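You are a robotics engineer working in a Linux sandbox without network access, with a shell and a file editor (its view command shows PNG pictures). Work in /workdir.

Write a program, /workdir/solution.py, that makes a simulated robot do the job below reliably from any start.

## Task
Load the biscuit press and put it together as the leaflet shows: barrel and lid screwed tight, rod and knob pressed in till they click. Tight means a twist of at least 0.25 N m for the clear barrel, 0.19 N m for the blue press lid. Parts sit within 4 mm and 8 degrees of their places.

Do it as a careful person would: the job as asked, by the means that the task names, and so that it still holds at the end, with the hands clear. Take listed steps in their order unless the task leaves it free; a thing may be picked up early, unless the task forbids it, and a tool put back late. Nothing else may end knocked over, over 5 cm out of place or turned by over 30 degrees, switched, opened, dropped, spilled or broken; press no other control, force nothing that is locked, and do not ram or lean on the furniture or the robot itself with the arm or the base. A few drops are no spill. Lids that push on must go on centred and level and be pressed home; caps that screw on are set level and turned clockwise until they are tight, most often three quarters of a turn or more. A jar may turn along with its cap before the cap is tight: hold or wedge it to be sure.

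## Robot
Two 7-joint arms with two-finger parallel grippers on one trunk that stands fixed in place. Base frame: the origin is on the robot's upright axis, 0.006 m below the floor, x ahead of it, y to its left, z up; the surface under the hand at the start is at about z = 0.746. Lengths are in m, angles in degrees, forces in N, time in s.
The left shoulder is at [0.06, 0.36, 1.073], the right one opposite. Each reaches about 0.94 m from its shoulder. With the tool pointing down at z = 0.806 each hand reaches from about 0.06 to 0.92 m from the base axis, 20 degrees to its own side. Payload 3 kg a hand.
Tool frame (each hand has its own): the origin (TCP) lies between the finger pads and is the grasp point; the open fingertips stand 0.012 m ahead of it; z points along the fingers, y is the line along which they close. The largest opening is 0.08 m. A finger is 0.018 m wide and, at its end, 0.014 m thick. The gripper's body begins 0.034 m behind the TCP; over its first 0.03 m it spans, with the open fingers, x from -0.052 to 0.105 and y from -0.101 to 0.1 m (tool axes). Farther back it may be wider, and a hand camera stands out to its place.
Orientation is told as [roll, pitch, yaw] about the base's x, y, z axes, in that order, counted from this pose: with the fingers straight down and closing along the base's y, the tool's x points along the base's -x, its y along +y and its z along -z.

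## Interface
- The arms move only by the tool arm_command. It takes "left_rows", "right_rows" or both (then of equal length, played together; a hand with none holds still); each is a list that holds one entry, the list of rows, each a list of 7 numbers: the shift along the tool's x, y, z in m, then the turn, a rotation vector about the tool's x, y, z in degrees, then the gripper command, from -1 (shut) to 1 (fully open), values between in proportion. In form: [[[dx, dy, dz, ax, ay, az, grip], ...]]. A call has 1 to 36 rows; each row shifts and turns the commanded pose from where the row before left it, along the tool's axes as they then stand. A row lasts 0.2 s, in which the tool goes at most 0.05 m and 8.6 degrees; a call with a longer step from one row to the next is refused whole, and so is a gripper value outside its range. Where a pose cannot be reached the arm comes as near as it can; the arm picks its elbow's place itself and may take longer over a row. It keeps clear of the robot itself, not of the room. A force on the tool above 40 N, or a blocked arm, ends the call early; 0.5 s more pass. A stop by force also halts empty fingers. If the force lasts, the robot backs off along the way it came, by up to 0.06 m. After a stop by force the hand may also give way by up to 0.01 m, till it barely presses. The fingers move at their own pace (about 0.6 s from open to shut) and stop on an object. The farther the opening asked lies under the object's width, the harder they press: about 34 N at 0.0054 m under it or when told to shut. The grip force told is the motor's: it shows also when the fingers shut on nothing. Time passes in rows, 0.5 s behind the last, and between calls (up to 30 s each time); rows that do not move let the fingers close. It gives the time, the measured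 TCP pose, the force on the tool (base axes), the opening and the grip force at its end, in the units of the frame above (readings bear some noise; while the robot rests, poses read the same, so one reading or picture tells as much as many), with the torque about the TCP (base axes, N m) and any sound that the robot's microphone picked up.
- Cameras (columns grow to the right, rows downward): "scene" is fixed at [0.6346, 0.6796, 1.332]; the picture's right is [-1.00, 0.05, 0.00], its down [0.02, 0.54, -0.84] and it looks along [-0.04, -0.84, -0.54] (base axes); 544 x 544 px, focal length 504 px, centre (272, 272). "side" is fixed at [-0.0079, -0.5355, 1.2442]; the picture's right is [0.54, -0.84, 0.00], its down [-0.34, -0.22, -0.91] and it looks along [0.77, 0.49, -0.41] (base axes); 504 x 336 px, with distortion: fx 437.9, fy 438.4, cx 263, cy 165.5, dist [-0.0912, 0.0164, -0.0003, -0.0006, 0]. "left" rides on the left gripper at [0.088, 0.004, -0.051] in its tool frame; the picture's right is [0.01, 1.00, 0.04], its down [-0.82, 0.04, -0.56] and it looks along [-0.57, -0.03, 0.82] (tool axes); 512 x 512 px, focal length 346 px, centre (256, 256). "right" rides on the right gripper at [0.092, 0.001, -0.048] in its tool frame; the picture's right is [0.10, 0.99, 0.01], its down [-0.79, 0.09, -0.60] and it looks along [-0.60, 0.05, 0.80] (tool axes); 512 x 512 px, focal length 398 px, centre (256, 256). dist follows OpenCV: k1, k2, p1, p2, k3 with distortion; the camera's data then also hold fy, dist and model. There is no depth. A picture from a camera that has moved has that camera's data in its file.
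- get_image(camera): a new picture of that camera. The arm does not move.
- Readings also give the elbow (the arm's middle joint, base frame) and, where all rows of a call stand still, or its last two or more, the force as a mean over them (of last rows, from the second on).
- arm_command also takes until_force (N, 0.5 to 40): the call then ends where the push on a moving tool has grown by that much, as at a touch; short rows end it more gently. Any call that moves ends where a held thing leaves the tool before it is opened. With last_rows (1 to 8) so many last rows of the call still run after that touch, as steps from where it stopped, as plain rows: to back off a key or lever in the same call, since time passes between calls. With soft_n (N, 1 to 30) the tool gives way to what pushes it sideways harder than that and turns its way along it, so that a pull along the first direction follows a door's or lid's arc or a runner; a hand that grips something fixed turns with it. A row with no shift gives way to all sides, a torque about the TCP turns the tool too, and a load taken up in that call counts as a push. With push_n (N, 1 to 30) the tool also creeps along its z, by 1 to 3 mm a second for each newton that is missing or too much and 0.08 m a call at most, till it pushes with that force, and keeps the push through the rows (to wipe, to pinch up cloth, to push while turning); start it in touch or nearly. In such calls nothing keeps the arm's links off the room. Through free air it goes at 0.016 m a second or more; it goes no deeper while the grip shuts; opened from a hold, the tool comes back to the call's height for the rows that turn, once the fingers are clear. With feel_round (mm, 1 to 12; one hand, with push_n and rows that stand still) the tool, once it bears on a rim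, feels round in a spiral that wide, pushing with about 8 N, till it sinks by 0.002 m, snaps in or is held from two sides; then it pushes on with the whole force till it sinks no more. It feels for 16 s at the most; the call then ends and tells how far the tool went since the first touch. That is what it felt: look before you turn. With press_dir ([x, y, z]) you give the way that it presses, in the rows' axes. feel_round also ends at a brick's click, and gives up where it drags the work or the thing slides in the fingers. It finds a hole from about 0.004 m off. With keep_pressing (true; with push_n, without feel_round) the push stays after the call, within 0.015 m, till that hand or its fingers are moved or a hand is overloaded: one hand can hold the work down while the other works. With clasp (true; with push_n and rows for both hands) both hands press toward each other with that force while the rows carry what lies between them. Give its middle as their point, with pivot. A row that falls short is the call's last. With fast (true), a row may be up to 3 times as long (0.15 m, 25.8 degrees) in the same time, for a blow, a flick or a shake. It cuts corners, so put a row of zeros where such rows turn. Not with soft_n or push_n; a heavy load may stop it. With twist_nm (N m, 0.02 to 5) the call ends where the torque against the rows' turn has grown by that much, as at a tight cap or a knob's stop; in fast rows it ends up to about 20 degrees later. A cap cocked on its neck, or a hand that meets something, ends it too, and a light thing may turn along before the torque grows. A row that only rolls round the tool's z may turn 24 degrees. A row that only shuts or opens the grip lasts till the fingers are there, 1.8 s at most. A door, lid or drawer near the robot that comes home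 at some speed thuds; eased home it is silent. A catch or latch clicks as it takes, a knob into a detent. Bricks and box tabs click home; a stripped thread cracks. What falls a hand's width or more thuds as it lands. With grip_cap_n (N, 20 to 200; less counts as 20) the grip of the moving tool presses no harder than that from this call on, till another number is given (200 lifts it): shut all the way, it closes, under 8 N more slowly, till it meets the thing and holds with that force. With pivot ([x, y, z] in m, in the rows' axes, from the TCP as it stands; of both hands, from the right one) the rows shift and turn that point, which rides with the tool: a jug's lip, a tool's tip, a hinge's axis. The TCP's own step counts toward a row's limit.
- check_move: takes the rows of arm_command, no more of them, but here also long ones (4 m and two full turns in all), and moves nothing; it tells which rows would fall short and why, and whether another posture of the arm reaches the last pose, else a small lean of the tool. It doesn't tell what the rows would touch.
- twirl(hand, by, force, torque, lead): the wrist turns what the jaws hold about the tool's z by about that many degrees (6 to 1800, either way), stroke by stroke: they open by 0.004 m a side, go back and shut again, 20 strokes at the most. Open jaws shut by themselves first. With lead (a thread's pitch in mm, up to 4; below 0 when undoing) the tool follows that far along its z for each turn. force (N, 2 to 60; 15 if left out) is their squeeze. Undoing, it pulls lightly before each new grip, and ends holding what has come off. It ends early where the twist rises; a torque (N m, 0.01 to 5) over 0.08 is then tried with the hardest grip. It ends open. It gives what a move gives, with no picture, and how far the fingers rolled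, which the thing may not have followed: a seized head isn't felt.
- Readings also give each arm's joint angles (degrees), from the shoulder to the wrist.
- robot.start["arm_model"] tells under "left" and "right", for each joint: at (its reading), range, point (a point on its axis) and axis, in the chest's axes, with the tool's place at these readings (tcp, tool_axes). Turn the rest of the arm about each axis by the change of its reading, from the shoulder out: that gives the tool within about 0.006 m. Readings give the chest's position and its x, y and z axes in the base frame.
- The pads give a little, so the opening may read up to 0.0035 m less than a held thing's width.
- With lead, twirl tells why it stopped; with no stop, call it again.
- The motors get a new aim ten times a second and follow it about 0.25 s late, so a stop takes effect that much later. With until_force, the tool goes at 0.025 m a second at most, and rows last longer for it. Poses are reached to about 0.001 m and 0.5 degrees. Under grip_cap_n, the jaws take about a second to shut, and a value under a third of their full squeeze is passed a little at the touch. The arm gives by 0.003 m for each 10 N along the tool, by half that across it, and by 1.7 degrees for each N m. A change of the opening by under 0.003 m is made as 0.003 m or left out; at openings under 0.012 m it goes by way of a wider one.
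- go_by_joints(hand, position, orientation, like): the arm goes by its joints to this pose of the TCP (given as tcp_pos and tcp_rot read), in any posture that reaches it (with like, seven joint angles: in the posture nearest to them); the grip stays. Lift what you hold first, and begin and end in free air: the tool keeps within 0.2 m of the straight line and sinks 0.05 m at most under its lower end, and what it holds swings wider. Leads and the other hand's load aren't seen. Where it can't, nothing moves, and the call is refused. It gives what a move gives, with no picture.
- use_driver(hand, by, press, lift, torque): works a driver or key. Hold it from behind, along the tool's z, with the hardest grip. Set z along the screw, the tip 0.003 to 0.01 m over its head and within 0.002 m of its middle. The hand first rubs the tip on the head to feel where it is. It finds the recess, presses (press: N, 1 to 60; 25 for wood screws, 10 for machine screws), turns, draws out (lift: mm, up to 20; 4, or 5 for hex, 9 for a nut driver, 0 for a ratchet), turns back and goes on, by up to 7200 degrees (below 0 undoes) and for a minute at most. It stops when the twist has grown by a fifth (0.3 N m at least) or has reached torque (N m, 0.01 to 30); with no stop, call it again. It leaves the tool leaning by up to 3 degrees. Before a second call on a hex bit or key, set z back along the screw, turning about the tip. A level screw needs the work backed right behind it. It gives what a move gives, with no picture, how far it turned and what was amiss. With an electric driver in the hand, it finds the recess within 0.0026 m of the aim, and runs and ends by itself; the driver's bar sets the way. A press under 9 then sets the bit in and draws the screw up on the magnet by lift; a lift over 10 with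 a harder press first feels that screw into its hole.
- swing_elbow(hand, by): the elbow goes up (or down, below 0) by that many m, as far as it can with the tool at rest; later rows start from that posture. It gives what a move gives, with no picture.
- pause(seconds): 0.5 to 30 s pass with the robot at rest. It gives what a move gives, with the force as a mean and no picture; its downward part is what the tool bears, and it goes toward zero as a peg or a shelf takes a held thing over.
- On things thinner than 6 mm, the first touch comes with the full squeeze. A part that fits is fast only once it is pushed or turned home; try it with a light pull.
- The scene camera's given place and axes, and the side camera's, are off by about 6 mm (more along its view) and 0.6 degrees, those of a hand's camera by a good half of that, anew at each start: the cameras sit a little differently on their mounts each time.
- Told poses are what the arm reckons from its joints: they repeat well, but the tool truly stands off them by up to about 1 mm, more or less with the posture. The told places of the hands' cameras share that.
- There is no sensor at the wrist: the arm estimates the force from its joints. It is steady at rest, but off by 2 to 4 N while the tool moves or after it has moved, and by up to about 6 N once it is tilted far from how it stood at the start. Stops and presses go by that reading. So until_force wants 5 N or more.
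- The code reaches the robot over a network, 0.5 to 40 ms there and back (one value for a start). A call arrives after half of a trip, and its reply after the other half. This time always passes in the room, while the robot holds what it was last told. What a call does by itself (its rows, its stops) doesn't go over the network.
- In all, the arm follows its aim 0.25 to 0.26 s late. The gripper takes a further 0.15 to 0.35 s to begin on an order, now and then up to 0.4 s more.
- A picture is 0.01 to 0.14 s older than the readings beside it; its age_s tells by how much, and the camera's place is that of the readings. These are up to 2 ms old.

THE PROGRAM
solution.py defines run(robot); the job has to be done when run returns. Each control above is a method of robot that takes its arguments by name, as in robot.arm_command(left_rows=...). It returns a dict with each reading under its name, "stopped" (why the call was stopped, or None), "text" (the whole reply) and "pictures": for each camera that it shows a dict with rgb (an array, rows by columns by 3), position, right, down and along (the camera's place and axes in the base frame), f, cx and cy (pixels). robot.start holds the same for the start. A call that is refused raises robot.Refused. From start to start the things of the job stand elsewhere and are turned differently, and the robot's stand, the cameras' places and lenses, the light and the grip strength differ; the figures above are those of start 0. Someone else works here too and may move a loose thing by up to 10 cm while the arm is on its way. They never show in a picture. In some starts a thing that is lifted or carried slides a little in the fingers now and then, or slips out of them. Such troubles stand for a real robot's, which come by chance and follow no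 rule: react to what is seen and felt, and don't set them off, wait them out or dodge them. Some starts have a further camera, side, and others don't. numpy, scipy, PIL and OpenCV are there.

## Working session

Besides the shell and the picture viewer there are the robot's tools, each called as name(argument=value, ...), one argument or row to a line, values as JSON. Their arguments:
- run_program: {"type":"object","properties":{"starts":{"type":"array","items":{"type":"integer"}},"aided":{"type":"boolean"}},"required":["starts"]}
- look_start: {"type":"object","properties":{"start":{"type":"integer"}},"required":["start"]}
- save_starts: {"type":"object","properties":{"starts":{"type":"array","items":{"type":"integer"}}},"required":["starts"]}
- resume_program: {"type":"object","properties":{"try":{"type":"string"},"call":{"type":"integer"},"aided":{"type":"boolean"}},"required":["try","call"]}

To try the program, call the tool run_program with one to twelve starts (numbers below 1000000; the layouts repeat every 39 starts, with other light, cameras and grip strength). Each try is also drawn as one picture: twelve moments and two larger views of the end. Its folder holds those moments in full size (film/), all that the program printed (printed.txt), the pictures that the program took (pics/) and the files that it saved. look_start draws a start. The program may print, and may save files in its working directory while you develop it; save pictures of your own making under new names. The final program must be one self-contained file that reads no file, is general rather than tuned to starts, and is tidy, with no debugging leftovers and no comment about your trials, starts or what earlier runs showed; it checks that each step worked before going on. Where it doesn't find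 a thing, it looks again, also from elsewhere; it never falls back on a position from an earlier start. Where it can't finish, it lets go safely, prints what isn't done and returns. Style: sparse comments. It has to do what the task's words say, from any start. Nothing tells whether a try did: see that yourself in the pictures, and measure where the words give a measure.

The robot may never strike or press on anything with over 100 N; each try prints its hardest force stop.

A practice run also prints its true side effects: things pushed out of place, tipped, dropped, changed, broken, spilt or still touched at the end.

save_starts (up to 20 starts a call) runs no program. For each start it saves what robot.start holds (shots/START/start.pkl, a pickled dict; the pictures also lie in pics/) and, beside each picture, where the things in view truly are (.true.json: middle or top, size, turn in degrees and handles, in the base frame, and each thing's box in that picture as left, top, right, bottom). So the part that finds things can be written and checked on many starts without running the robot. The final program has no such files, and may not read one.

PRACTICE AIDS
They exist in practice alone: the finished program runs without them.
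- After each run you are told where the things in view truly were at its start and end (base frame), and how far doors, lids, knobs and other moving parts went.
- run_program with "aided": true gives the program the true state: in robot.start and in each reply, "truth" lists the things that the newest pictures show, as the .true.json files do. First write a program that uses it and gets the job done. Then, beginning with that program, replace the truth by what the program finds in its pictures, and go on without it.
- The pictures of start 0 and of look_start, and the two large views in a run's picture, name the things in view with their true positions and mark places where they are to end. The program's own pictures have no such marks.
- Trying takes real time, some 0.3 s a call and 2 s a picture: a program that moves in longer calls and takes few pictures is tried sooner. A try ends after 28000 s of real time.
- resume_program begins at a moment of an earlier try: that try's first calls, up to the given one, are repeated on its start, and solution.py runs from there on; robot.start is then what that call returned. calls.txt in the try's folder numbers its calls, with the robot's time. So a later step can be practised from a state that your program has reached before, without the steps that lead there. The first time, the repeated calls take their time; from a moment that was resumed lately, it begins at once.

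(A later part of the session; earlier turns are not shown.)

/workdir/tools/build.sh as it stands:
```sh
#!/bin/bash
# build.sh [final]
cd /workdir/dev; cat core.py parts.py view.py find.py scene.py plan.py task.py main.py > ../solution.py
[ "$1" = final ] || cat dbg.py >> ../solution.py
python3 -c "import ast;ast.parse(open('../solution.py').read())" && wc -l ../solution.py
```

```bash
cd /workdir; cat tools/twists.py; for r in 218 214; do awk '/tighten_lid/{f=1} f&&/steadied\/jaws/{print; exit} f' runs/094_start$r/trace.txt | tail -18 | cut -c1-150; echo; done
```

```text
import sys,re
for run in sys.argv[1:]:
    cur=None; out=[]
    for l in open(f'/workdir/runs/{run}/trace.txt'):
        if l.startswith(' > screw'):
            cur=dict(name=l.split()[4], held=len(l.split())>5, t=[]); out.append(cur)
        m=re.search(r'/screw [lr] .* Tz (\S+) (\S+)',l)
        if m and cur: cur['t'].append((float(m[1]),float(m[2])))
    print(run,*[f"{c['name']}: own {c['t'][-1][0]-c['t'][0][0]:.2f} holder {c['t'][-1][1]-c['t'][0][1]:.2f} ({len(c['t'])})" for c in out if c['held'] and c['t']])
  . 757 tighten_lid/screw r 14 1148 [481.6 -26.2 857.2] [0 43 -107] F [-2 -2 7] Tz -0.2 0.24 oz 817.6 w 53.0 26.4  
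  . 758 screw/nudge r 1 1149 [481.6 -26.3 857.2] [0 43 -107] F [-1 0 0] Tz -0.2 0.21 oz 817.6 w 53.0 26.9  
  . 759 screw/jaws r 1 1150 [481.6 -25.3 857.2] [0 43 -107] F [-1 -0 0] Tz -0.08 0.28 oz 817.6 w 73.8 0.0  
  . 760 tighten_lid/screw r 10 1153 [484.3 -26.1 857.7] [-0 43 -28] F [1 0 2] Tz -0.24 0.28 oz 817.6 w 73.8 0.0  
  . 761 grip/jaws r 1 1154 [484.1 -26.0 857.7] [-0 43 -28] F [1 0 2] Tz -0.24 0.28 oz 817.6 w 56.8 0.2  
  . 762 grip/jaws r 1 1155 [484.5 -25.6 857.7] [-0 43 -28] F [1 0 1] Tz -0.23 0.2 oz 817.6 w 54.1 26.6  
  . 763 tighten_lid/screw r 1 1156 [484.6 -25.4 857.6] [-0 43 -28] F [-1 -1 10] Tz -0.23 0.2 oz 817.6 w 54.1 27.2  
  . 764 tighten_lid/screw r 26 1162 [481.9 -26.7 857.0] [-0 43 -96] F [1 1 1] Tz -0.05 0.22 oz 817.6 w 54.1 26.9 !! {'stopped': 'stopped in row 24 (ri
  . 765 tighten_lid/screw r 1 1163 [481.7 -26.7 857.0] [-0 43 -97] F [2 2 1] Tz 0.02 0.05 oz 817.6 w 54.1 27.0  
  . 766 tighten_lid/screw r 1 1164 [481.5 -26.8 857.0] [-0 43 -99] F [2 3 1] Tz 0.09 -0.15 oz 817.6 w 54.1 27.6  
  . 767 tighten_lid/screw r 1 1165 [481.3 -26.7 857.0] [-0 43 -100] F [2 3 1] Tz -0.03 0.02 oz 817.6 w 54.1 26.9  
  . 768 tighten_lid/screw r 1 1165 [481.2 -26.6 857.0] [-0 43 -102] F [2 3 -0] Tz 0.13 0.11 oz 817.6 w 54.1 27.1  
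  . 769 tighten_lid/screw r 1 1166 [481.1 -26.5 857.0] [-0 43 -103] F [1 3 -0] Tz 0.1 0.07 oz 817.6 w 54.1 27.3  
  . 770 tighten_lid/screw r 1 1167 [481.0 -26.5 857.0] [-0 43 -105] F [1 3 -1] Tz 0.04 0.08 oz 817.6 w 54.1 27.1  
  . 771 tighten_lid/screw r 1 1167 [481.0 -26.5 857.0] [-0 43 -106] F [0 2 -1] Tz 0.12 0.04 oz 817.6 w 54.1 26.5  
  . 772 tighten_lid/screw r 1 1168 [480.8 -26.5 856.9] [-0 43 -108] F [-1 2 0] Tz 0.29 -0.19 oz 817.6 w 54.1 26.8  
  . 773 tighten_lid/screw r 1 1169 [480.8 -26.4 856.9] [-0 43 -109] F [-1 0 2] Tz 0.09 -0.29 oz 817.6 w 54.1 26.7  
  . 774 steadied/jaws l 1 1170 [482.1 -19.8 817.5] [-1 88 98] F [-3 0 2] Tz 0.25 -0.28 oz 856.9 w 79.9 0.0  

  . 917 screw/nudge l 1 1332 [441.8 8.2 872.8] [0 43 30] F [3 -0 1] Tz -0.17 0.1 oz 830.9 w 58.2 24.5  
  . 918 screw/jaws l 1 1333 [441.5 8.1 873.6] [0 43 30] F [0 2 1] Tz -0.1 0.03 oz 830.9 w 79.4 0.0  
  . 919 tighten_lid/screw l 10 1336 [439.3 9.7 872.6] [0 43 108] F [1 1 -0] Tz 0.01 0.0 oz 830.9 w 79.4 0.2  
  . 920 grip/jaws l 1 1337 [439.4 9.7 872.6] [0 43 108] F [1 1 -0] Tz 0.02 -0.03 oz 830.9 w 62.4 0.0  
  . 921 grip/jaws l 1 1338 [439.2 9.7 872.6] [0 43 108] F [1 0 0] Tz 0.09 -0.08 oz 830.9 w 59.2 24.5  
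  . 922 tighten_lid/screw l 1 1339 [439.2 9.7 872.6] [0 43 108] F [-1 2 9] Tz 0.02 -0.03 oz 830.9 w 59.2 24.9  
  . 923 tighten_lid/screw l 26 1344 [442.5 10.2 872.4] [0 43 53] F [2 2 -0] Tz -0.38 0.26 oz 831.0 w 58.6 23.9 !! {'stopped': 'stopped in row 20 (left
  . 924 tighten_lid/screw l 1 1344 [442.5 10.3 872.3] [-0 43 52] F [4 3 0] Tz 0.0 -0.09 oz 830.9 w 58.6 24.2  
  . 925 tighten_lid/screw l 1 1345 [442.6 10.2 872.3] [-0 43 51] F [5 2 0] Tz 0.21 -0.31 oz 830.9 w 58.6 24.1  
  . 926 tighten_lid/screw l 1 1346 [442.8 10.1 872.3] [-0 43 50] F [4 2 0] Tz 0.32 -0.3 oz 830.9 w 58.6 23.4  
  . 927 tighten_lid/screw l 1 1346 [443.1 10.3 872.0] [-0 43 48] F [4 2 1] Tz 0.46 -0.48 oz 830.9 w 58.6 24.1  
  . 928 tighten_lid/screw l 1 1347 [443.9 10.5 872.2] [-0 43 47] F [4 2 1] Tz 0.27 -0.4 oz 830.9 w 58.2 22.6  
  . 929 tighten_lid/screw l 1 1348 [444.4 10.4 872.2] [-0 43 46] F [5 4 -1] Tz 0.29 -0.44 oz 830.9 w 58.2 22.4  
  . 930 tighten_lid/screw l 1 1349 [444.7 10.7 872.4] [-0 43 44] F [7 4 0] Tz 0.26 -0.39 oz 830.9 w 57.9 22.1  
  . 931 tighten_lid/screw l 1 1349 [444.2 10.6 872.1] [-0 43 42] F [6 2 -0] Tz 0.1 -0.2 oz 830.8 w 57.6 20.9  
  . 932 tighten_lid/screw l 1 1350 [444.2 10.1 872.2] [-0 43 41] F [5 3 -0] Tz 0.3 -0.43 oz 830.9 w 57.6 20.8  
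  . 933 tighten_lid/screw l 1 1351 [443.8 9.7 872.1] [-0 43 40] F [6 2 -1] Tz 0.25 -0.54 oz 830.9 w 57.6 21.2  
  . 934 steadied/jaws r 1 1353 [438.8 2.4 830.9] [-1 88 -103] F [2 -2 2] Tz 0.07 -0.31 oz 872.2 w 79.7 0.1  
```

```bash
cd /workdir; bash tools/build.sh; ls resume.txt; cp -r dev dev_bak15
```

```text
2296 ../solution.py
ls: cannot access 'resume.txt': No such file or directory
```

run_program(
  starts=[219,220,221,222,223,224,225,226,227,228,229],
  aided=true,
)

```text
start 219: the program ran to its end; ended at 1938 s after 1420 calls; force stops 0; side effects: none; picture: runs/096_start219/film.png
truly, at the start (base frame, m): press foot middle [0.762, -0.024, 0.747], turned 112.0 degrees; star disc middle [0.606, 0.273, 0.769], turned -45.0 degrees; chilled dough log middle [0.66, -0.113, 0.777], turned -125.0 degrees; white piston middle [0.68, -0.243, 0.749], turned -172.0 degrees; red dosing collar middle [0.497, 0.153, 0.744], turned 60.0 degrees; black cross handle middle [0.573, 0.069, 0.743], turned 78.0 degrees; clear barrel middle [0.746, 0.086, 0.76], turned 61.0 degrees; piston rod middle [0.637, 0.199, 0.787], turned -89.0 degrees; blue press lid middle [0.76, 0.189, 0.748], turned 10.0 degrees; blue end knob middle [0.451, -0.076, 0.744], turned 117.0 degrees; red lollipop middle [0.732, 0.37, 0.773], turned -92.0 degrees; parts holder middle [0.62, 0.239, 0.751], turned -67.0 degrees; biscuit fence middle [0.675, 0.392, 0.758], turned -92.0 degrees; biscuit chimney middle [0.572, 0.435, 0.753], turned -67.0 degrees; biscuit tree middle [0.734, 0.44, 0.774], turned -92.0 degrees; biscuit rack middle [0.705, 0.439, 0.743], turned -92.0 degrees
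truly, at the end (base frame, m): press foot middle [0.483, 0.006, 0.747], turned 80.0 degrees; star disc middle [0.483, 0.006, 0.749], turned 172.0 degrees; chilled dough log middle [0.483, 0.007, 0.793], turned -56.0 degrees; white piston middle [0.483, 0.007, 0.85], turned -101.0 degrees; red dosing collar middle [0.483, 0.006, 0.883], turned -10.0 degrees; black cross handle middle [0.483, 0.006, 0.927], turned 168.0 degrees; clear barrel middle [0.483, 0.006, 0.803], turned -20.0 degrees; piston rod middle [0.483, 0.007, 0.897], turned -167.0 degrees; blue press lid middle [0.483, 0.006, 0.86], turned 155.0 degrees; blue end knob middle [0.483, 0.007, 0.945], turned 71.0 degrees; biscuit chimney middle [0.572, 0.435, 0.753], turned -67.0 degrees; biscuit fence middle [0.675, 0.392, 0.758], turned -92.0 degrees; biscuit fence middle [0.678, 0.488, 0.758], turned -92.0 degrees; red lollipop middle [0.732, 0.37, 0.773], turned -92.0 degrees; parts holder middle [0.621, 0.239, 0.751], turned -67.0 degrees
Trouble while trying to lay in the star disc: the disc slipped out of the fingers
Trouble while trying to screw in the barrel: the lid slipped out of the fingers
Trouble while trying to slip on the collar: the collar is not where it was seen
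The press is loaded and put together.

start 220: the program ran to its end; ended at 2157 s after 2048 calls; force stops 0; side effects: none; picture: runs/096_start220/film.png
truly, at the start (base frame, m): press foot middle [0.583, 0.235, 0.754], turned -145.0 degrees; star disc middle [0.546, 0.405, 0.773], turned 99.0 degrees; chilled dough log middle [0.74, 0.384, 0.78], turned -9.0 degrees; white piston middle [0.487, 0.217, 0.756], turned -160.0 degrees; red dosing collar middle [0.711, 0.326, 0.751], turned 127.0 degrees; black cross handle middle [0.725, 0.049, 0.75], turned -153.0 degrees; clear barrel middle [0.778, 0.234, 0.765], turned -137.0 degrees; piston rod middle [0.558, 0.338, 0.789], turned -156.0 degrees; blue press lid middle [0.774, 0.135, 0.755], turned -159.0 degrees; blue end knob middle [0.634, 0.119, 0.751], turned 68.0 degrees; parts holder middle [0.55, 0.375, 0.757], turned -79.0 degrees; red lollipop middle [0.583, 0.531, 0.78], turned -113.0 degrees; biscuit fence middle [0.539, 0.57, 0.766], turned -113.0 degrees; biscuit tree middle [0.609, 0.593, 0.781], turned -113.0 degrees; biscuit rack middle [0.583, 0.602, 0.751], turned -113.0 degrees; biscuit fence middle [0.575, 0.655, 0.766], turned -113.0 degrees
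truly, at the end (base frame, m): press foot middle [0.481, -0.001, 0.754], turned -145.0 degrees; star disc middle [0.481, -0.001, 0.755], turned -35.0 degrees; chilled dough log middle [0.74, 0.384, 0.78], turned -9.0 degrees; white piston middle [0.487, 0.217, 0.756], turned -160.0 degrees; red dosing collar middle [0.711, 0.326, 0.751], turned 127.0 degrees; black cross handle middle [0.725, 0.049, 0.75], turned -153.0 degrees; clear barrel middle [0.482, 0.045, 0.781], turned -157.0 degrees; piston rod middle [0.558, 0.338, 0.789], turned -156.0 degrees; blue press lid middle [0.774, 0.135, 0.755], turned 106.0 degrees; blue end knob middle [0.634, 0.119, 0.751], turned 68.0 degrees; red lollipop middle [0.583, 0.531, 0.78], turned -113.0 degrees; parts holder middle [0.55, 0.375, 0.757], turned -79.0 degrees; biscuit fence middle [0.539, 0.57, 0.766], turned -113.0 degrees; biscuit tree middle [0.609, 0.593, 0.781], turned -113.0 degrees; biscuit rack middle [0.583, 0.602, 0.751], turned -113.0 degrees; biscuit fence middle [0.575, 0.655, 0.766], turned -113.0 degrees
Trouble while trying to screw in the barrel: the barrel is not in its place
Trouble while trying to screw in the barrel: the barrel is not where it was seen
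Trouble while trying to screw in the barrel: the barrel is not where it was seen
Trouble while trying to screw in the barrel: the barrel is not to be seen
Trouble while trying to screw in the barrel: the barrel is not where it was seen
Trouble while trying to screw in the barrel: the barrel is not where it was seen
Trouble while trying to screw in the barrel: the barrel is not where it was seen
Trouble while trying to screw in the barrel: the barrel is not to be seen
Trouble while trying to screw in the barrel: the barrel is not where it was seen
Trouble while trying to screw in the barrel: the barrel is not where it was seen
Trouble while trying to screw in the barrel: the barrel is not to be seen
Trouble while trying to screw in the barrel: the barrel is not where it was seen
Trouble while trying to screw in the barrel: the barrel is not where it was seen
Trouble while trying to screw in the barrel: the barrel is not to be seen
Not done: screw in the barrel, load the dough, put in the piston, click in the rod, screw on the lid, slip on the collar, slip on the handle, click on the knob

start 221: the program ran to its end; ended at 1825 s after 1211 calls; force stops 0; side effects: none; picture: runs/096_start221/film.png
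truly, at the start (base frame, m): press foot middle [0.681, 0.048, 0.746], turned 25.0 degrees; star disc middle [0.571, 0.071, 0.764], turned -129.0 degrees; chilled dough log middle [0.557, 0.29, 0.771], turned -86.0 degrees; white piston middle [0.535, -0.177, 0.747], turned -54.0 degrees; red dosing collar middle [0.772, -0.028, 0.743], turned -59.0 degrees; black cross handle middle [0.721, -0.096, 0.742], turned 162.0 degrees; clear barrel middle [0.813, 0.095, 0.757], turned 22.0 degrees; piston rod middle [0.541, 0.01, 0.781], turned -3.0 degrees; blue press lid middle [0.654, -0.304, 0.746], turned -55.0 degrees; blue end knob middle [0.691, 0.204, 0.743], turned 36.0 degrees; biscuit chimney middle [0.654, 0.398, 0.753], turned -49.0 degrees; parts holder middle [0.559, 0.043, 0.749], turned -118.0 degrees; biscuit fence middle [0.771, 0.281, 0.759], turned -88.0 degrees; biscuit fence middle [0.768, 0.38, 0.759], turned -88.0 degrees; red lollipop middle [0.831, 0.262, 0.774], turned -88.0 degrees; biscuit rack middle [0.799, 0.331, 0.743], turned -88.0 degrees
truly, at the end (base frame, m): press foot middle [0.416, -0.037, 0.746], turned -82.0 degrees; star disc middle [0.416, -0.037, 0.747], turned -106.0 degrees; chilled dough log middle [0.416, -0.035, 0.785], turned -163.0 degrees; white piston middle [0.415, -0.037, 0.836], turned 13.0 degrees; red dosing collar middle [0.415, -0.037, 0.865], turned 16.0 degrees; black cross handle middle [0.415, -0.036, 0.903], turned 180.0 degrees; clear barrel middle [0.416, -0.037, 0.795], turned 156.0 degrees; piston rod middle [0.415, -0.037, 0.877], turned -67.0 degrees; blue press lid middle [0.416, -0.037, 0.844], turned 29.0 degrees; blue end knob middle [0.415, -0.037, 0.92], turned -39.0 degrees; biscuit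 chimney middle [0.654, 0.398, 0.753], turned -49.0 degrees
Trouble while trying to lay in the star disc: the disc did not lie flat in the foot
The press is loaded and put together.

start 222: the program ran to its end; ended at 1558 s after 1002 calls; force stops 0; side effects: none; picture: runs/096_start222/film.png
truly, at the start (base frame, m): press foot middle [0.716, 0.06, 0.757], turned -88.0 degrees; star disc middle [0.645, 0.216, 0.776], turned -79.0 degrees; chilled dough log middle [0.788, 0.169, 0.783], turned -76.0 degrees; white piston middle [0.786, -0.158, 0.758], turned 78.0 degrees; red dosing collar middle [0.817, 0.121, 0.753], turned 99.0 degrees; black cross handle middle [0.817, -0.004, 0.752], turned 69.0 degrees; clear barrel middle [0.716, -0.057, 0.768], turned 110.0 degrees; piston rod middle [0.638, 0.148, 0.793], turned -142.0 degrees; blue press lid middle [0.718, -0.283, 0.757], turned -153.0 degrees; blue end knob middle [0.772, -0.056, 0.754], turned -25.0 degrees; parts holder middle [0.645, 0.186, 0.759], turned -100.0 degrees; biscuit chimney middle [0.743, 0.418, 0.764], turned -144.0 degrees; biscuit fence middle [0.804, 0.324, 0.769], turned -101.0 degrees
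truly, at the end (base frame, m): press foot middle [0.481, -0.001, 0.757], turned 156.0 degrees; star disc middle [0.482, 0.0, 0.757], turned 42.0 degrees; chilled dough log middle [0.482, 0.0, 0.797], turned -158.0 degrees; white piston middle [0.481, -0.001, 0.849], turned 163.0 degrees; red dosing collar middle [0.481, 0.0, 0.879], turned 25.0 degrees; black cross handle middle [0.482, 0.0, 0.918], turned 168.0 degrees; clear barrel middle [0.481, -0.001, 0.807], turned -10.0 degrees; piston rod middle [0.481, -0.001, 0.892], turned 134.0 degrees; blue press lid middle [0.481, -0.001, 0.858], turned -152.0 degrees; blue end knob middle [0.481, -0.001, 0.936], turned 54.0 degrees
The press is loaded and put together.

start 223: the program ran to its end; ended at 1567 s after 1038 calls; force stops 0; side effects: none; picture: runs/096_start223/film.png
truly, at the start (base frame, m): press foot middle [0.586, 0.015, 0.744], turned 34.0 degrees; star disc middle [0.711, 0.2, 0.763], turned -99.0 degrees; chilled dough log middle [0.777, 0.008, 0.77], turned -80.0 degrees; white piston middle [0.72, -0.253, 0.746], turned -54.0 degrees; red dosing collar middle [0.799, 0.169, 0.741], turned 40.0 degrees; black cross handle middle [0.606, -0.251, 0.74], turned 9.0 degrees; clear barrel middle [0.716, 0.013, 0.755], turned -100.0 degrees; piston rod middle [0.702, 0.132, 0.779], turned 165.0 degrees; blue press lid middle [0.793, -0.078, 0.745], turned 150.0 degrees; blue end knob middle [0.693, -0.097, 0.741], turned 80.0 degrees; red lollipop middle [0.654, 0.286, 0.77], turned -138.0 degrees; biscuit fence middle [0.631, 0.34, 0.756], turned -138.0 degrees; parts holder middle [0.704, 0.169, 0.747], turned -93.0 degrees; biscuit tree middle [0.704, 0.331,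 0.771], turned -138.0 degrees; biscuit chimney middle [0.567, 0.419, 0.752], turned -94.0 degrees; biscuit rack middle [0.684, 0.35, 0.741], turned -138.0 degrees
truly, at the end (base frame, m): press foot middle [0.479, -0.004, 0.744], turned 2.0 degrees; star disc middle [0.479, -0.003, 0.745], turned -152.0 degrees; chilled dough log middle [0.48, -0.004, 0.784], turned -164.0 degrees; white piston middle [0.479, -0.004, 0.834], turned 13.0 degrees; red dosing collar middle [0.479, -0.004, 0.862], turned -35.0 degrees; black cross handle middle [0.479, -0.003, 0.9], turned 0.0 degrees; clear barrel middle [0.479, -0.004, 0.793], turned -120.0 degrees; piston rod middle [0.479, -0.004, 0.874], turned 82.0 degrees; blue press lid middle [0.479, -0.004, 0.842], turned 159.0 degrees; blue end knob middle [0.479, -0.004, 0.917], turned 156.0 degrees; biscuit chimney middle [0.567, 0.419, 0.752], turned -94.0 degrees; biscuit fence middle [0.631, 0.34, 0.756], turned -138.0 degrees; red lollipop middle [0.654, 0.286, 0.77], turned -138.0 degrees; biscuit fence middle [0.699, 0.402, 0.756], turned -138.0 degrees; biscuit tree middle [0.704, 0.331, 0.771], turned -138.0 degrees; biscuit rack middle [0.684, 0.35, 0.741], turned -138.0 degrees
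The press is loaded and put together.

start 224: the program ran to its end; ended at 1535 s after 1004 calls; force stops 0; side effects: none; picture: runs/096_start224/film.png
truly, at the start (base frame, m): press foot middle [0.667, 0.01, 0.743], turned -1.0 degrees; star disc middle [0.648, 0.287, 0.764], turned -75.0 degrees; chilled dough log middle [0.404, 0.119, 0.772], turned -115.0 degrees; white piston middle [0.573, 0.125, 0.745], turned -177.0 degrees; red dosing collar middle [0.666, 0.068, 0.74], turned 169.0 degrees; black cross handle middle [0.752, 0.059, 0.739], turned -66.0 degrees; clear barrel middle [0.774, 0.311, 0.755], turned -69.0 degrees; piston rod middle [0.678, 0.223, 0.783], turned -11.0 degrees; blue press lid middle [0.815, -0.057, 0.744], turned -67.0 degrees; blue end knob middle [0.735, -0.133, 0.74], turned -35.0 degrees; red lollipop middle [0.676, 0.436, 0.768], turned -83.0 degrees; biscuit chimney middle [0.542, 0.461, 0.748], turned -41.0 degrees; biscuit fence middle [0.617, 0.447, 0.754], turned -83.0 degrees; parts holder middle [0.659, 0.261, 0.747], turned -63.0 degrees; biscuit tree middle [0.668, 0.503, 0.769], turned -83.0 degrees; biscuit rack middle [0.64, 0.498, 0.739], turned -83.0 degrees
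truly, at the end (base frame, m): press foot middle [0.49, -0.008, 0.743], turned 23.0 degrees; star disc middle [0.49, -0.008, 0.744], turned -22.0 degrees; chilled dough log middle [0.491, -0.009, 0.788], turned -107.0 degrees; white piston middle [0.489, -0.008, 0.845], turned 103.0 degrees; red dosing collar middle [0.49, -0.008, 0.877], turned 94.0 degrees; black cross handle middle [0.489, -0.008, 0.92], turned 0.0 degrees; clear barrel middle [0.49, -0.008, 0.799], turned 62.0 degrees; piston rod middle [0.489, -0.008, 0.891], turned -91.0 degrees; blue press lid middle [0.49, -0.008, 0.854], turned 168.0 degrees; blue end knob middle [0.489, -0.008, 0.939], turned 38.0 degrees; biscuit chimney middle [0.542, 0.461, 0.748], turned -41.0 degrees; biscuit fence middle [0.617, 0.447, 0.754], turned -83.0 degrees; biscuit fence middle [0.606, 0.541, 0.754], turned -83.0 degrees; red lollipop middle [0.676, 0.436, 0.768], turned -83.0 degrees; biscuit tree middle [0.668, 0.503, 0.769], turned -83.0 degrees; biscuit rack middle [0.64, 0.498, 0.739], turned -83.0 degrees
The press is loaded and put together.

start 225: the program ran to its end; ended at 1911 s after 1334 calls; force stops 0; side effects: none; picture: runs/096_start225/film.png
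truly, at the start (base frame, m): press foot middle [0.715, -0.257, 0.747], turned -127.0 degrees; star disc middle [0.703, 0.106, 0.765], turned 83.0 degrees; chilled dough log middle [0.788, 0.074, 0.772], turned 91.0 degrees; white piston middle [0.553, -0.28, 0.748], turned -158.0 degrees; red dosing collar middle [0.554, -0.133, 0.743], turned -77.0 degrees; black cross handle middle [0.84, -0.169, 0.743], turned 68.0 degrees; clear barrel middle [0.798, -0.007, 0.757], turned 167.0 degrees; piston rod middle [0.684, 0.045, 0.782], turned -162.0 degrees; blue press lid middle [0.791, -0.415, 0.747], turned 64.0 degrees; blue end knob middle [0.773, -0.211, 0.744], turned 99.0 degrees; parts holder middle [0.696, 0.08, 0.75], turned -109.0 degrees; red lollipop middle [0.8, 0.196, 0.772], turned -92.0 degrees; biscuit fence middle [0.745, 0.217, 0.758], turned -92.0 degrees; biscuit chimney middle [0.667, 0.315, 0.754], turned -83.0 degrees; biscuit tree middle [0.802, 0.263, 0.773], turned -92.0 degrees; biscuit fence middle [0.748, 0.309, 0.758], turned -92.0 degrees
truly, at the end (base frame, m): press foot middle [0.481, 0.002, 0.747], turned 143.0 degrees; star disc middle [0.481, 0.003, 0.748], turned -22.0 degrees; chilled dough log middle [0.481, 0.003, 0.786], turned 30.0 degrees; white piston middle [0.48, 0.003, 0.837], turned -101.0 degrees; red dosing collar middle [0.481, 0.003, 0.865], turned 3.0 degrees; black cross handle middle [0.48, 0.003, 0.904], turned 5.0 degrees; clear barrel middle [0.481, 0.002, 0.796], turned -10.0 degrees; piston rod middle [0.48, 0.003, 0.878], turned 103.0 degrees; blue press lid middle [0.481, 0.002, 0.845], turned -30.0 degrees; blue end knob middle [0.48, 0.003, 0.92], turned -78.0 degrees; biscuit chimney middle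 [0.667, 0.315, 0.754], turned -83.0 degrees
Trouble while trying to click on the knob: the knob slipped out of the fingers
Trouble while trying to click on the knob: the knob slipped out of the fingers
The press is loaded and put together.

start 226: the program ran to its end; ended at 1724 s after 1189 calls; force stops 0; side effects: none; picture: runs/096_start226/film.png
truly, at the start (base frame, m): press foot middle [0.618, 0.143, 0.755], turned 154.0 degrees; star disc middle [0.449, 0.232, 0.775], turned 120.0 degrees; chilled dough log middle [0.765, 0.404, 0.782], turned -173.0 degrees; white piston middle [0.603, 0.275, 0.756], turned -145.0 degrees; red dosing collar middle [0.661, 0.035, 0.751], turned 48.0 degrees; black cross handle middle [0.675, -0.081, 0.75], turned -157.0 degrees; clear barrel middle [0.688, 0.178, 0.766], turned -61.0 degrees; piston rod middle [0.471, 0.164, 0.793], turned -114.0 degrees; blue press lid middle [0.485, -0.116, 0.755], turned 89.0 degrees; blue end knob middle [0.76, 0.239, 0.752], turned 146.0 degrees; red lollipop middle [0.669, 0.418, 0.782], turned -108.0 degrees; biscuit fence middle [0.618, 0.456, 0.767], turned -108.0 degrees; biscuit tree middle [0.691, 0.486, 0.783], turned -108.0 degrees; biscuit rack middle [0.662, 0.494, 0.751], turned -108.0 degrees; parts holder middle [0.46, 0.204, 0.758], turned -76.0 degrees; biscuit fence middle [0.649, 0.55, 0.767], turned -108.0 degrees
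truly, at the end (base frame, m): press foot middle [0.48, 0.003, 0.755], turned 128.0 degrees; star disc middle [0.48, 0.003, 0.756], turned 48.0 degrees; chilled dough log middle [0.479, 0.004, 0.798], turned 113.0 degrees; white piston middle [0.481, 0.004, 0.852], turned 135.0 degrees; red dosing collar middle [0.481, 0.003, 0.884], turned 64.0 degrees; black cross handle middle [0.481, 0.003, 0.925], turned 180.0 degrees; clear barrel middle [0.48, 0.003, 0.808], turned 118.0 degrees; piston rod middle [0.481, 0.004, 0.897], turned 164.0 degrees; blue press lid middle [0.48, 0.003, 0.861], turned -29.0 degrees; blue end knob middle [0.481, 0.004, 0.943], turned 72.0 degrees; biscuit fence middle [0.618, 0.456, 0.767], turned -108.0 degrees; red lollipop middle [0.669, 0.418, 0.782], turned -108.0 degrees; biscuit chimney middle [0.565, 0.584, 0.76], turned -40.0 degrees; parts holder middle [0.46, 0.204, 0.758], turned -76.0 degrees; biscuit fence middle [0.649, 0.55, 0.767], turned -108.0 degrees; biscuit tree middle [0.691, 0.486, 0.783], turned -108.0 degrees
Trouble while trying to screw in the barrel: the fingers missed the lid
The press is loaded and put together.

start 227: the program ran to its end; ended at 1519 s after 975 calls; force stops 0; side effects: none; picture: runs/096_start227/film.png
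truly, at the start (base frame, m): press foot middle [0.712, -0.052, 0.746], turned -100.0 degrees; star disc middle [0.666, 0.187, 0.768], turned 51.0 degrees; chilled dough log middle [0.753, 0.186, 0.776], turned -54.0 degrees; white piston middle [0.752, -0.218, 0.748], turned 149.0 degrees; red dosing collar middle [0.676, -0.29, 0.743], turned -124.0 degrees; black cross handle middle [0.458, -0.292, 0.741], turned -135.0 degrees; clear barrel middle [0.864, 0.12, 0.759], turned -123.0 degrees; piston rod middle [0.623, 0.116, 0.787], turned -135.0 degrees; blue press lid middle [0.587, -0.121, 0.747], turned -158.0 degrees; blue end knob middle [0.794, -0.014, 0.743], turned -72.0 degrees; parts holder middle [0.646, 0.153, 0.75], turned -122.0 degrees; biscuit chimney middle [0.632, 0.379, 0.753], turned -58.0 degrees; biscuit fence middle [0.795, 0.344, 0.757], turned -67.0 degrees; biscuit fence middle [0.833, 0.255, 0.757], turned -67.0 degrees; press leaflet middle [0.963, -0.128, 0.873], turned -102.0 degrees; biscuit rack middle [0.841, 0.311, 0.741], turned -67.0 degrees
truly, at the end (base frame, m): press foot middle [0.48, -0.002, 0.746], turned -121.0 degrees; star disc middle [0.48, -0.002, 0.747], turned 92.0 degrees; chilled dough log middle [0.482, -0.002, 0.792], turned -143.0 degrees; white piston middle [0.481, -0.002, 0.851], turned -150.0 degrees; red dosing collar middle [0.481, -0.002, 0.884], turned -52.0 degrees; black cross handle middle [0.481, -0.002, 0.928], turned 180.0 degrees; clear barrel middle [0.48, -0.002, 0.803], turned 140.0 degrees; piston rod middle [0.481, -0.002, 0.898], turned 138.0 degrees; blue press lid middle [0.48, -0.002, 0.86], turned -117.0 degrees; blue end knob middle [0.481, -0.002, 0.948], turned -26.0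 degrees; biscuit chimney middle [0.632, 0.379, 0.753], turned -58.0 degrees
The press is loaded and put together.

start 228: the program ran to its end; ended at 1873 s after 1275 calls; force stops 0; side effects: none; picture: runs/096_start228/film.png
truly, at the start (base frame, m): press foot middle [0.503, -0.223, 0.746], turned -132.0 degrees; star disc middle [0.762, 0.067, 0.767], turned 118.0 degrees; chilled dough log middle [0.622, 0.048, 0.775], turned 145.0 degrees; white piston middle [0.598, -0.374, 0.747], turned -99.0 degrees; red dosing collar middle [0.489, -0.051, 0.742], turned 102.0 degrees; black cross handle middle [0.778, -0.252, 0.741], turned 87.0 degrees; clear barrel middle [0.68, -0.22, 0.758], turned 31.0 degrees; piston rod middle [0.756, -0.014, 0.786], turned -61.0 degrees; blue press lid middle [0.742, -0.13, 0.746], turned -161.0 degrees; blue end knob middle [0.551, -0.087, 0.742], turned -73.0 degrees; parts holder middle [0.759, 0.029, 0.749], turned -93.0 degrees; biscuit chimney middle [0.678, 0.317, 0.751], turned -52.0 degrees; biscuit fence middle [0.764, 0.215, 0.757], turned -107.0 degrees; red lollipop middle [0.814, 0.179, 0.771], turned -107.0 degrees
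truly, at the end (base frame, m): press foot middle [0.456, 0.032, 0.746], turned -170.0 degrees; star disc middle [0.457, 0.032, 0.747], turned -40.0 degrees; chilled dough log middle [0.456, 0.03, 0.791], turned 84.0 degrees; white piston middle [0.456, 0.032, 0.849], turned -25.0 degrees; red dosing collar middle [0.456, 0.031, 0.882], turned 57.0 degrees; black cross handle middle [0.456, 0.032, 0.926], turned 3.0 degrees; clear barrel middle [0.456, 0.032, 0.802], turned 21.0 degrees; piston rod middle [0.456, 0.032, 0.896], turned 15.0 degrees; blue press lid middle [0.456, 0.032, 0.859], turned -121.0 degrees; blue end knob middle [0.456, 0.032, 0.945], turned 16.0 degrees; biscuit chimney middle [0.678, 0.317, 0.751], turned -52.0 degrees
Trouble while trying to screw in the barrel: the lid slipped out of the fingers
Trouble while trying to slip on the handle: the handle slipped out of the fingers
The press is loaded and put together.

start 229: the program ran to its end; ended at 1779 s after 1213 calls; force stops 0; side effects: none; picture: runs/096_start229/film.png
truly, at the start (base frame, m): press foot middle [0.611, -0.209, 0.749], turned 106.0 degrees; star disc middle [0.671, 0.002, 0.768], turned 60.0 degrees; chilled dough log middle [0.741, 0.109, 0.775], turned -92.0 degrees; white piston middle [0.657, -0.334, 0.75], turned -142.0 degrees; red dosing collar middle [0.793, -0.179, 0.746], turned 16.0 degrees; black cross handle middle [0.889, -0.377, 0.745], turned 113.0 degrees; clear barrel middle [0.806, -0.105, 0.76], turned -169.0 degrees; piston rod middle [0.634, -0.05, 0.784], turned 176.0 degrees; blue press lid middle [0.699, -0.193, 0.749], turned -59.0 degrees; blue end knob middle [0.8, -0.023, 0.746], turned 45.0 degrees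; parts holder middle [0.655, -0.019, 0.752], turned -124.0 degrees; red lollipop middle [0.747, 0.252, 0.775], turned -120.0 degrees; biscuit fence middle [0.707, 0.297, 0.761], turned -120.0 degrees; biscuit chimney middle [0.622, 0.349, 0.757], turned -36.0 degrees; biscuit tree middle [0.781, 0.311, 0.776], turned -120.0 degrees; biscuit rack middle [0.756, 0.324, 0.746], turned -120.0 degrees
truly, at the end (base frame, m): press foot middle [0.474, 0.009, 0.749], turned 19.0 degrees; star disc middle [0.474, 0.009, 0.75], turned -110.0 degrees; chilled dough log middle [0.473, 0.01, 0.789], turned 170.0 degrees; white piston middle [0.474, 0.01, 0.839], turned -93.0 degrees; red dosing collar middle [0.474, 0.009, 0.868], turned 91.0 degrees; black cross handle middle [0.474, 0.01, 0.906], turned 168.0 degrees; clear barrel middle [0.474, 0.009, 0.798], turned 30.0 degrees; piston rod middle [0.474, 0.01, 0.88], turned -135.0 degrees; blue press lid middle [0.474, 0.009, 0.847], turned -19.0 degrees; blue end knob middle [0.474, 0.01, 0.923], turned 88.0 degrees; biscuit chimney middle [0.622, 0.349, 0.757], turned -36.0 degrees
Trouble while trying to stand the foot: the foot is not where it was put
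The press is loaded and put together.
```

```bash
cd /workdir; grep -h TRYON runs/096*/trace.txt | tr '\n' ' '; echo; grep -m1 "FAILED" -B62 runs/096_start220/trace.txt | grep -v "clear_fits" | cut -c1-185
```

```text
  TRYON 11.4 calls 30   TRYON 3.5 calls 30   TRYON 9.7 calls 30   TRYON 4.6 calls 35   TRYON 3.0 calls 30   TRYON 11.0 calls 30   TRYON 3.2 calls 30   TRYON 11.6 calls 45   TRYON 3.7 calls 45   TRYON 11.1 calls 30   TRYON 2.7 calls 45 
  . 506 sink/nudge r 1 657 [481.1 0.2 854.8] [0 1 75] F [1 -1 -2] Tz -0.05 0.13 w 44.4 28.1  
  . 507 sink/trim r 1 657 [478.7 0.7 853.3] [0 1 75] F [-0 0 -2] Tz -0.15 0.12 w 44.4 28.0  
  . 508 lower/trim r 6 659 [479.1 0.5 850.1] [0 1 75] F [-0 2 -3] Tz -0.07 0.16 w 44.4 27.6 !! {'stopped': 'stopped in row 4 (right hand):'} 
  . 509 lower/nudge r 3 660 [479.5 0.7 850.0] [0 1 75] F [-2 0 4] Tz -0.03 0.17 w 44.4 28.1  
  . 510 lower/nudge r 1 661 [479.3 0.7 850.1] [0 1 75] F [-1 1 -3] Tz -0.07 0.16 w 44.4 27.9  
  . 511 sink/nudge r 1 661 [479.1 0.7 854.5] [0 1 75] F [1 1 -1] Tz -0.1 0.16 w 44.4 27.4  
  . 512 sink/trim r 1 662 [481.9 0.5 853.4] [0 2 75] F [0 -0 -0] Tz -0.02 0.16 w 44.4 27.9  
  . 513 lower/trim r 6 664 [482.2 1.4 850.0] [0 1 75] F [-0 -0 1] Tz -0.02 0.17 w 44.4 27.9 !! {'stopped': 'stopped in row 4 (right hand):'} 
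  . 514 lower/nudge r 3 665 [482.0 1.3 850.0] [0 1 75] F [-1 0 6] Tz -0.04 0.16 w 44.4 28.1  
  . 515 lower/nudge r 1 665 [481.9 0.4 849.6] [0 1 75] F [-0 0 -2] Tz -0.01 0.17 w 44.4 28.0  
  . 516 sink/nudge r 1 666 [481.8 1.0 854.9] [0 1 75] F [1 1 -2] Tz 0.07 0.17 w 44.4 28.1  
  . 517 sink/trim r 1 667 [478.9 1.7 853.4] [0 1 75] F [2 1 -2] Tz 0.01 0.17 w 44.4 28.2  
  . 518 lower/trim r 6 668 [478.9 2.7 850.5] [0 1 75] F [-0 -1 -3] Tz -0.13 0.18 w 44.4 28.0 !! {'stopped': 'stopped in row 4 (right hand):'} 
  . 519 lower/nudge r 3 669 [479.2 2.5 850.4] [0 1 75] F [1 -0 4] Tz -0.13 0.19 w 44.4 27.7  
  . 520 lower/nudge r 1 670 [479.1 2.5 850.5] [0 1 75] F [1 -0 -2] Tz -0.14 0.18 w 44.4 27.7  
  . 521 sink/nudge r 1 671 [479.3 2.4 855.2] [0 1 75] F [1 0 -3] Tz -0.3 0.17 w 44.4 28.1  
  . 522 sink/trim r 1 672 [481.8 2.1 853.9] [0 1 75] F [-2 1 -0] Tz -0.12 0.18 w 44.4 27.6  
  . 523 lower/trim r 6 673 [482.7 2.7 850.3] [-0 1 75] F [1 1 -1] Tz -0.04 0.15 w 44.4 28.3 !! {'stopped': 'stopped in row 6 (right hand):'} 
  . 524 lower/nudge r 3 674 [482.5 2.5 850.3] [-0 1 75] F [-1 0 4] Tz -0.02 0.14 w 44.4 27.8  
  . 525 lower/nudge r 1 675 [482.6 2.5 850.3] [-0 1 75] F [1 -0 -1] Tz -0.04 0.16 w 44.4 28.0  
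  . 526 sink/nudge r 1 676 [482.5 2.5 854.7] [-0 1 75] F [0 0 -3] Tz -0.03 0.15 w 44.4 27.4  
  . 527 sink/trim r 1 676 [480.1 2.8 853.2] [0 2 75] F [1 -1 -1] Tz 0.05 0.15 w 44.4 27.7  
  . 528 lower/trim r 6 678 [479.8 3.1 850.3] [0 1 75] F [0 1 -0] Tz 0.1 0.16 w 44.4 28.2 !! {'stopped': 'stopped in row 4 (right hand):'} 
  . 529 lower/nudge r 3 679 [480.3 3.4 850.2] [1 1 75] F [-1 -1 6] Tz 0.14 0.16 w 44.4 28.0  
  . 530 lower/nudge r 1 680 [478.8 2.9 850.4] [0 1 75] F [2 0 -1] Tz 0.02 0.17 w 44.4 28.0  
  . 531 sink/nudge r 1 680 [479.0 2.7 855.4] [0 1 75] F [1 1 -2] Tz -0.02 0.18 w 44.4 27.8  
  . 532 sink/trim r 1 681 [482.0 3.3 853.9] [-0 1 75] F [2 -1 -3] Tz 0.03 0.18 w 44.4 27.6  
  . 533 lower/trim r 6 682 [482.1 3.1 849.7] [-0 1 75] F [0 1 -0] Tz -0.02 0.18 w 44.4 28.0 !! {'stopped': 'stopped in row 4 (right hand):'} 
  . 534 lower/nudge r 3 684 [482.1 3.8 849.9] [-0 2 75] F [-0 0 3] Tz -0.01 0.17 w 44.4 27.7  
  . 535 lower/nudge r 1 684 [482.1 3.7 849.5] [0 2 75] F [2 1 -2] Tz 0.02 0.17 w 44.4 27.7  
  . 536 sink/nudge r 1 685 [482.1 3.6 854.8] [0 2 75] F [1 0 -3] Tz -0.24 0.16 w 44.4 27.9  
  . 537 sink/trim r 1 686 [478.7 0.1 853.2] [0 2 75] F [1 2 -1] Tz -0.08 0.18 w 44.4 28.2  
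  . 538 lower/trim r 6 687 [478.4 0.2 850.1] [0 1 75] F [1 1 -1] Tz -0.08 0.17 w 44.4 28.1 !! {'stopped': 'stopped in row 4 (right hand):'} 
  . 539 lower/nudge r 3 688 [478.6 0.1 850.0] [0 1 75] F [1 1 5] Tz -0.1 0.16 w 44.4 28.4  
  . 540 lower/nudge r 1 689 [478.6 -0.0 850.0] [0 1 75] F [2 2 -2] Tz -0.04 0.17 w 44.4 27.7  
  . 541 sink/nudge r 1 690 [478.6 -0.1 854.7] [0 1 75] F [0 0 -3] Tz 0.09 0.17 w 44.4 27.9  
  . 542 sink/trim r 1 690 [481.5 -0.6 853.5] [0 1 75] F [-1 1 -1] Tz -0.05 0.19 w 44.4 28.5  
  . 543 lower/trim r 6 692 [481.8 0.0 849.9] [0 1 75] F [-0 1 -0] Tz -0.04 0.18 w 44.4 27.5 !! {'stopped': 'stopped in row 5 (right hand):'} 
  . 544 lower/nudge r 3 693 [482.1 0.5 849.8] [0 2 75] F [-2 0 6] Tz -0.07 0.18 w 44.4 28.0  
  . 545 lower/nudge r 1 694 [481.8 -0.5 849.9] [0 1 75] F [-0 2 -1] Tz -0.04 0.18 w 44.4 27.1  
  . 546 sink/nudge r 1 694 [481.8 -0.5 854.8] [0 1 75] F [2 0 -3] Tz -0.13 0.18 w 44.4 28.2  
  . 547 sink/trim r 1 695 [479.1 2.8 853.3] [0 1 75] F [1 1 -2] Tz -0.03 0.17 w 44.4 27.3  
  . 548 lower/trim r 6 696 [479.3 3.8 850.3] [0 1 75] F [-2 0 -1] Tz -0.01 0.18 w 44.4 28.3 !! {'stopped': 'stopped in row 4 (right hand):'} 
  . 549 lower/nudge r 3 698 [479.6 3.5 850.2] [0 1 75] F [-0 1 6] Tz -0.04 0.18 w 44.4 27.5  
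  . 550 lower/nudge r 1 698 [479.5 3.7 850.3] [0 1 75] F [2 2 -1] Tz -0.05 0.17 w 44.4 28.1  
  . 551 sink/nudge r 1 699 [479.5 3.5 855.7] [0 1 75] F [-2 2 -3] Tz -0.16 0.18 w 44.4 29.1  
  . 552 sink/trim r 1 700 [482.3 3.2 854.0] [0 1 75] F [0 0 -1] Tz -0.08 0.18 w 44.4 28.2  
  . 553 lower/trim r 6 701 [482.3 3.4 849.1] [0 2 75] F [-1 1 -3] Tz 0.11 0.17 w 44.4 28.4 !! {'stopped': 'stopped in row 6 (right hand):'} 
  . 554 lower/nudge r 3 702 [482.2 3.6 849.0] [-0 2 75] F [-1 2 5] Tz 0.05 0.17 w 44.4 27.4  
  . 555 lower/nudge r 1 703 [481.7 2.3 849.2] [0 2 75] F [1 0 -0] Tz 0.06 0.17 w 44.4 27.9  
  . 556 release/jaws r 1 704 [481.7 2.3 849.1] [0 2 75] F [1 -0 -1] Tz 0.06 0.16 w 58.4 0.2  
  . 557 release/nudge r 1 705 [481.8 2.3 858.6] [0 2 75] F [1 1 -1] Tz 0.06 0.15 w 58.4 0.1  
  . 558 insert/nudge r 4 706 [481.9 2.3 904.7] [0 2 75] F [2 1 -1] Tz -0.05 0.13 w 58.4 0.0  
  . 559 park/travel r 12 710 [417.1 -426.6 1084.9] [-0 27 0] F [-2 0 -4] Tz 0.08 0.1 w 58.4 0.2  [-8 -16 -1 131 -4 91 -7]
  . 560 go/travel l 20 715 [572.7 59.4 901.4] [0 -22 -145] F [-3 1 -0] Tz 0.22 0.02 w 79.6 0.1  [11 27 16 108 15 58 -128]
  . 563 go/travel l 6 718 [518.9 104.1 901.7] [0 -22 -108] F [-2 0 2] Tz 0.27 -0.06 w 79.6 0.1  [10 12 16 133 32 37 -109]
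  . 566 go/travel l 6 720 [446.8 105.8 901.9] [0 -22 -70] F [-1 -0 1] Tz 0.22 0.0 w 79.6 0.0  [15 0 21 151 52 15 -82]
  fit fit_press foot [562, 565, 568] moved [-0.1 -1.1 0.0] rot 0.0 err [-1.1 -0.3 0.6] tilt 0  score 0.51 0.49
   side 562 [-0.0 0.6 -0.4] 0.50
   side 565 [0.0 0.7 -0.6] 0.47
   side 568 [-0.0 0.5 -0.5] 0.48
  fit refined barrel [562, 565, 568] moved [0.2 0.6 0.2] rot 0.0 err [1.7 -43.7 27.2] tilt 112  score 0.09 0.05
FAILED 568 screw in the barrel Trouble('the barrel is not in its place') ['fit_barrel', 'add', 'check']
```

```bash
cd /workdir; n=$(grep -n "> sink" runs/096_start220/trace.txt | sed -n 2p | cut -d: -f1); grep -n "> sink\|SIGHT" runs/096_start220/trace.txt | head -8| cut -c1-185; sed -n "$((n-24)),$((n+8))p" runs/096_start220/trace.txt | grep -v "squeeze\|side\|travel"| cut -c1-175; awk -v n=$n 'NR>n && /lower\/nudge r 1/{printf "%s:%s %s %s | ", $2,$7,$8,$9} /FAILED/{exit}' runs/096_start220/trace.txt; tail -2 runs/096_start220/trace.txt
```

```text
114:  SIGHT disc shift [0.2 -0.5 1.0] turn [-0.1 0.1 0.0] relerr [-0.4 0.9 0.8] blind [-0.6 1.4 -0.1] tilt 0
119: > sink 199 left  
193:  SIGHT lid shift [-0.2 0.5 -0.2] turn [0.0 0.4 0.0] relerr [0.3 -1.0 -0.4] blind [0.4 -1.5 -0.2] tilt 0
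272:  SIGHT barrel shift [-0.4 -0.0 -0.1] turn [0.0 -1.1 0.0] relerr [-0.3 0.2 0.2] blind [0.2 0.2 0.3] tilt 0
276: > sink 361 right  
340:  SIGHT barrel shift [-0.5 -0.0 0.2] turn [0.1 -0.4 0.0] relerr [-0.3 1.1 -0.9] blind [0.2 1.1 -1.2] tilt 2
345: > sink 431 right  
  . 336 locate/circle_round r 6 468 [575.2 -24.7 885.3] [0 -0 -0] F [0 0 0] Tz 0.06 0.11 w 79.6 0.0  
  fit locate barrel [335, 338] moved [1.1 -0.6 0.1] rot 0.0 err [-0.5 -0.0 0.5] tilt 0 grow 0.0% score 0.58 0.58
  . 340 reach/trim r 7 472 [574.5 -24.1 827.2] [0 -0 0] F [1 1 -1] Tz -0.14 0.11 w 59.6 0.1  
  . 341 grip/jaws r 1 473 [574.6 -24.2 827.1] [0 -0 0] F [1 1 -1] Tz -0.14 0.11 w 47.6 0.1  
  . 342 grip/jaws r 1 475 [574.5 -24.2 827.1] [0 -0 0] F [1 1 -1] Tz -0.14 0.1 w 44.6 28.4  
  . 343 pick/nudge r 3 476 [573.9 -24.4 857.4] [0 -0 0] F [1 1 -2] Tz -0.08 0.1 w 44.6 28.3  
  fit fit_press foot [347, 350, 353] moved [1.1 0.5 0.0] rot 0.0 err [-0.2 -0.4 0.7] tilt 0  score 0.68 0.67
  fit refined foot [347, 350, 353] moved [-0.0 -0.0 -0.0] rot 0.0 err [-0.2 -0.5 0.7] tilt 0  score 0.68 0.68
  fit sight barrel [347, 350, 353] moved [1.0 -0.1 0.3] rot -1.0 err [1.3 0.3 -0.7] tilt 0  score 0.56 0.55
  SIGHT barrel shift [-0.4 -0.0 -0.1] turn [0.0 -1.1 0.0] relerr [-0.3 0.2 0.2] blind [0.2 0.2 0.3] tilt 0
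  . 360 insert/trim r 3 507 [479.8 0.9 858.0] [0 1 75] F [-1 1 -1] Tz 0.05 0.2 w 44.6 27.9  
  . 361 insert/trim r 1 508 [479.8 0.8 854.9] [-0 1 75] F [0 0 -0] Tz 0.02 0.2 w 44.6 28.5  
 > sink 361 right  
  . 362 sink/trim r 1 509 [479.8 0.1 853.5] [0 1 75] F [2 0 -3] Tz 0.12 0.2 w 44.6 27.9  
  . 363 lower/trim r 6 510 [479.9 0.1 850.2] [0 1 75] F [1 0 -1] Tz 0.09 0.21 w 44.4 27.6 !! {'stopped': 'stopped in row 3 (right hand):'} 
  . 364 lower/nudge r 3 511 [479.9 0.5 850.1] [0 2 75] F [-1 -1 6] Tz 0.04 0.22 w 44.4 27.9  
  . 365 lower/nudge r 1 512 [479.9 0.4 850.2] [0 1 75] F [1 -0 -1] Tz 0.08 0.22 w 44.4 28.2  
  . 366 sink/nudge r 1 512 [479.9 0.6 855.4] [0 1 75] F [0 -0 -3] Tz 0.04 0.21 w 44.4 28.1  
  . 367 sink/trim r 1 513 [480.9 -0.8 854.3] [0 1 75] F [0 0 -2] Tz 0.13 0.23 w 44.4 27.9  
  . 368 lower/trim r 6 515 [480.2 -0.4 850.3] [-0 1 75] F [1 -1 -0] Tz 0.08 0.23 w 44.4 28.1 !! {'stopped': 'stopped in row 4 (right hand):'} 
  . 369 lower/nudge r 3 516 [480.2 -0.0 850.2] [-0 1 75] F [-0 -2 7] Tz 0.05 0.23 w 44.4 27.7  
365:[479.9 0.4 850.2] | 370:[480.2 -0.0 850.2] | 375:[479.4 0.1 850.3] | 380:[480.6 0.6 850.0] | 385:[480.5 1.8 849.3] | 390:[479.4 -0.2 850.0] | 395:[481.3 0.1 850.1] | 400:[478.8 1.3 850.4] | 405:[481.3 1.3 850.4] | 435:[480.5 1.1 849.8] | 440:[480.4 0.3 849.8] | 445:[479.9 1.4 850.2] | 450:[481.9 1.7 850.2] | 455:[480.4 2.8 849.9] | 460:[480.0 0.7 849.9] | 465:[480.9 0.6 849.5] | 470:[480.4 2.1 850.0] | 475:[480.9 2.4 849.9] | 480:[480.9 0.2 849.8] | 485:[479.1 1.0 849.8] | 490:[482.1 1.9 849.7] | 495:[480.8 2.1 849.2] | 500:[479.8 -0.2 849.8] | 505:[481.2 -0.2 849.9] | 510:[479.3 0.7 850.1] | 515:[481.9 0.4 849.6] | 520:[479.1 2.5 850.5] | 525:[482.6 2.5 850.3] | 530:[478.8 2.9 850.4] | 535:[482.1 3.7 849.5] | 540:[478.6 -0.0 850.0] | 545:[481.8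 -0.5 849.9] | 550:[479.5 3.7 850.3] | 555:[481.7 2.3 849.2] | END t 2143 k 0.9242 table 0.7431 cpu 527
SEAT foot [0 0 -1] disc [0 0 -0]
```

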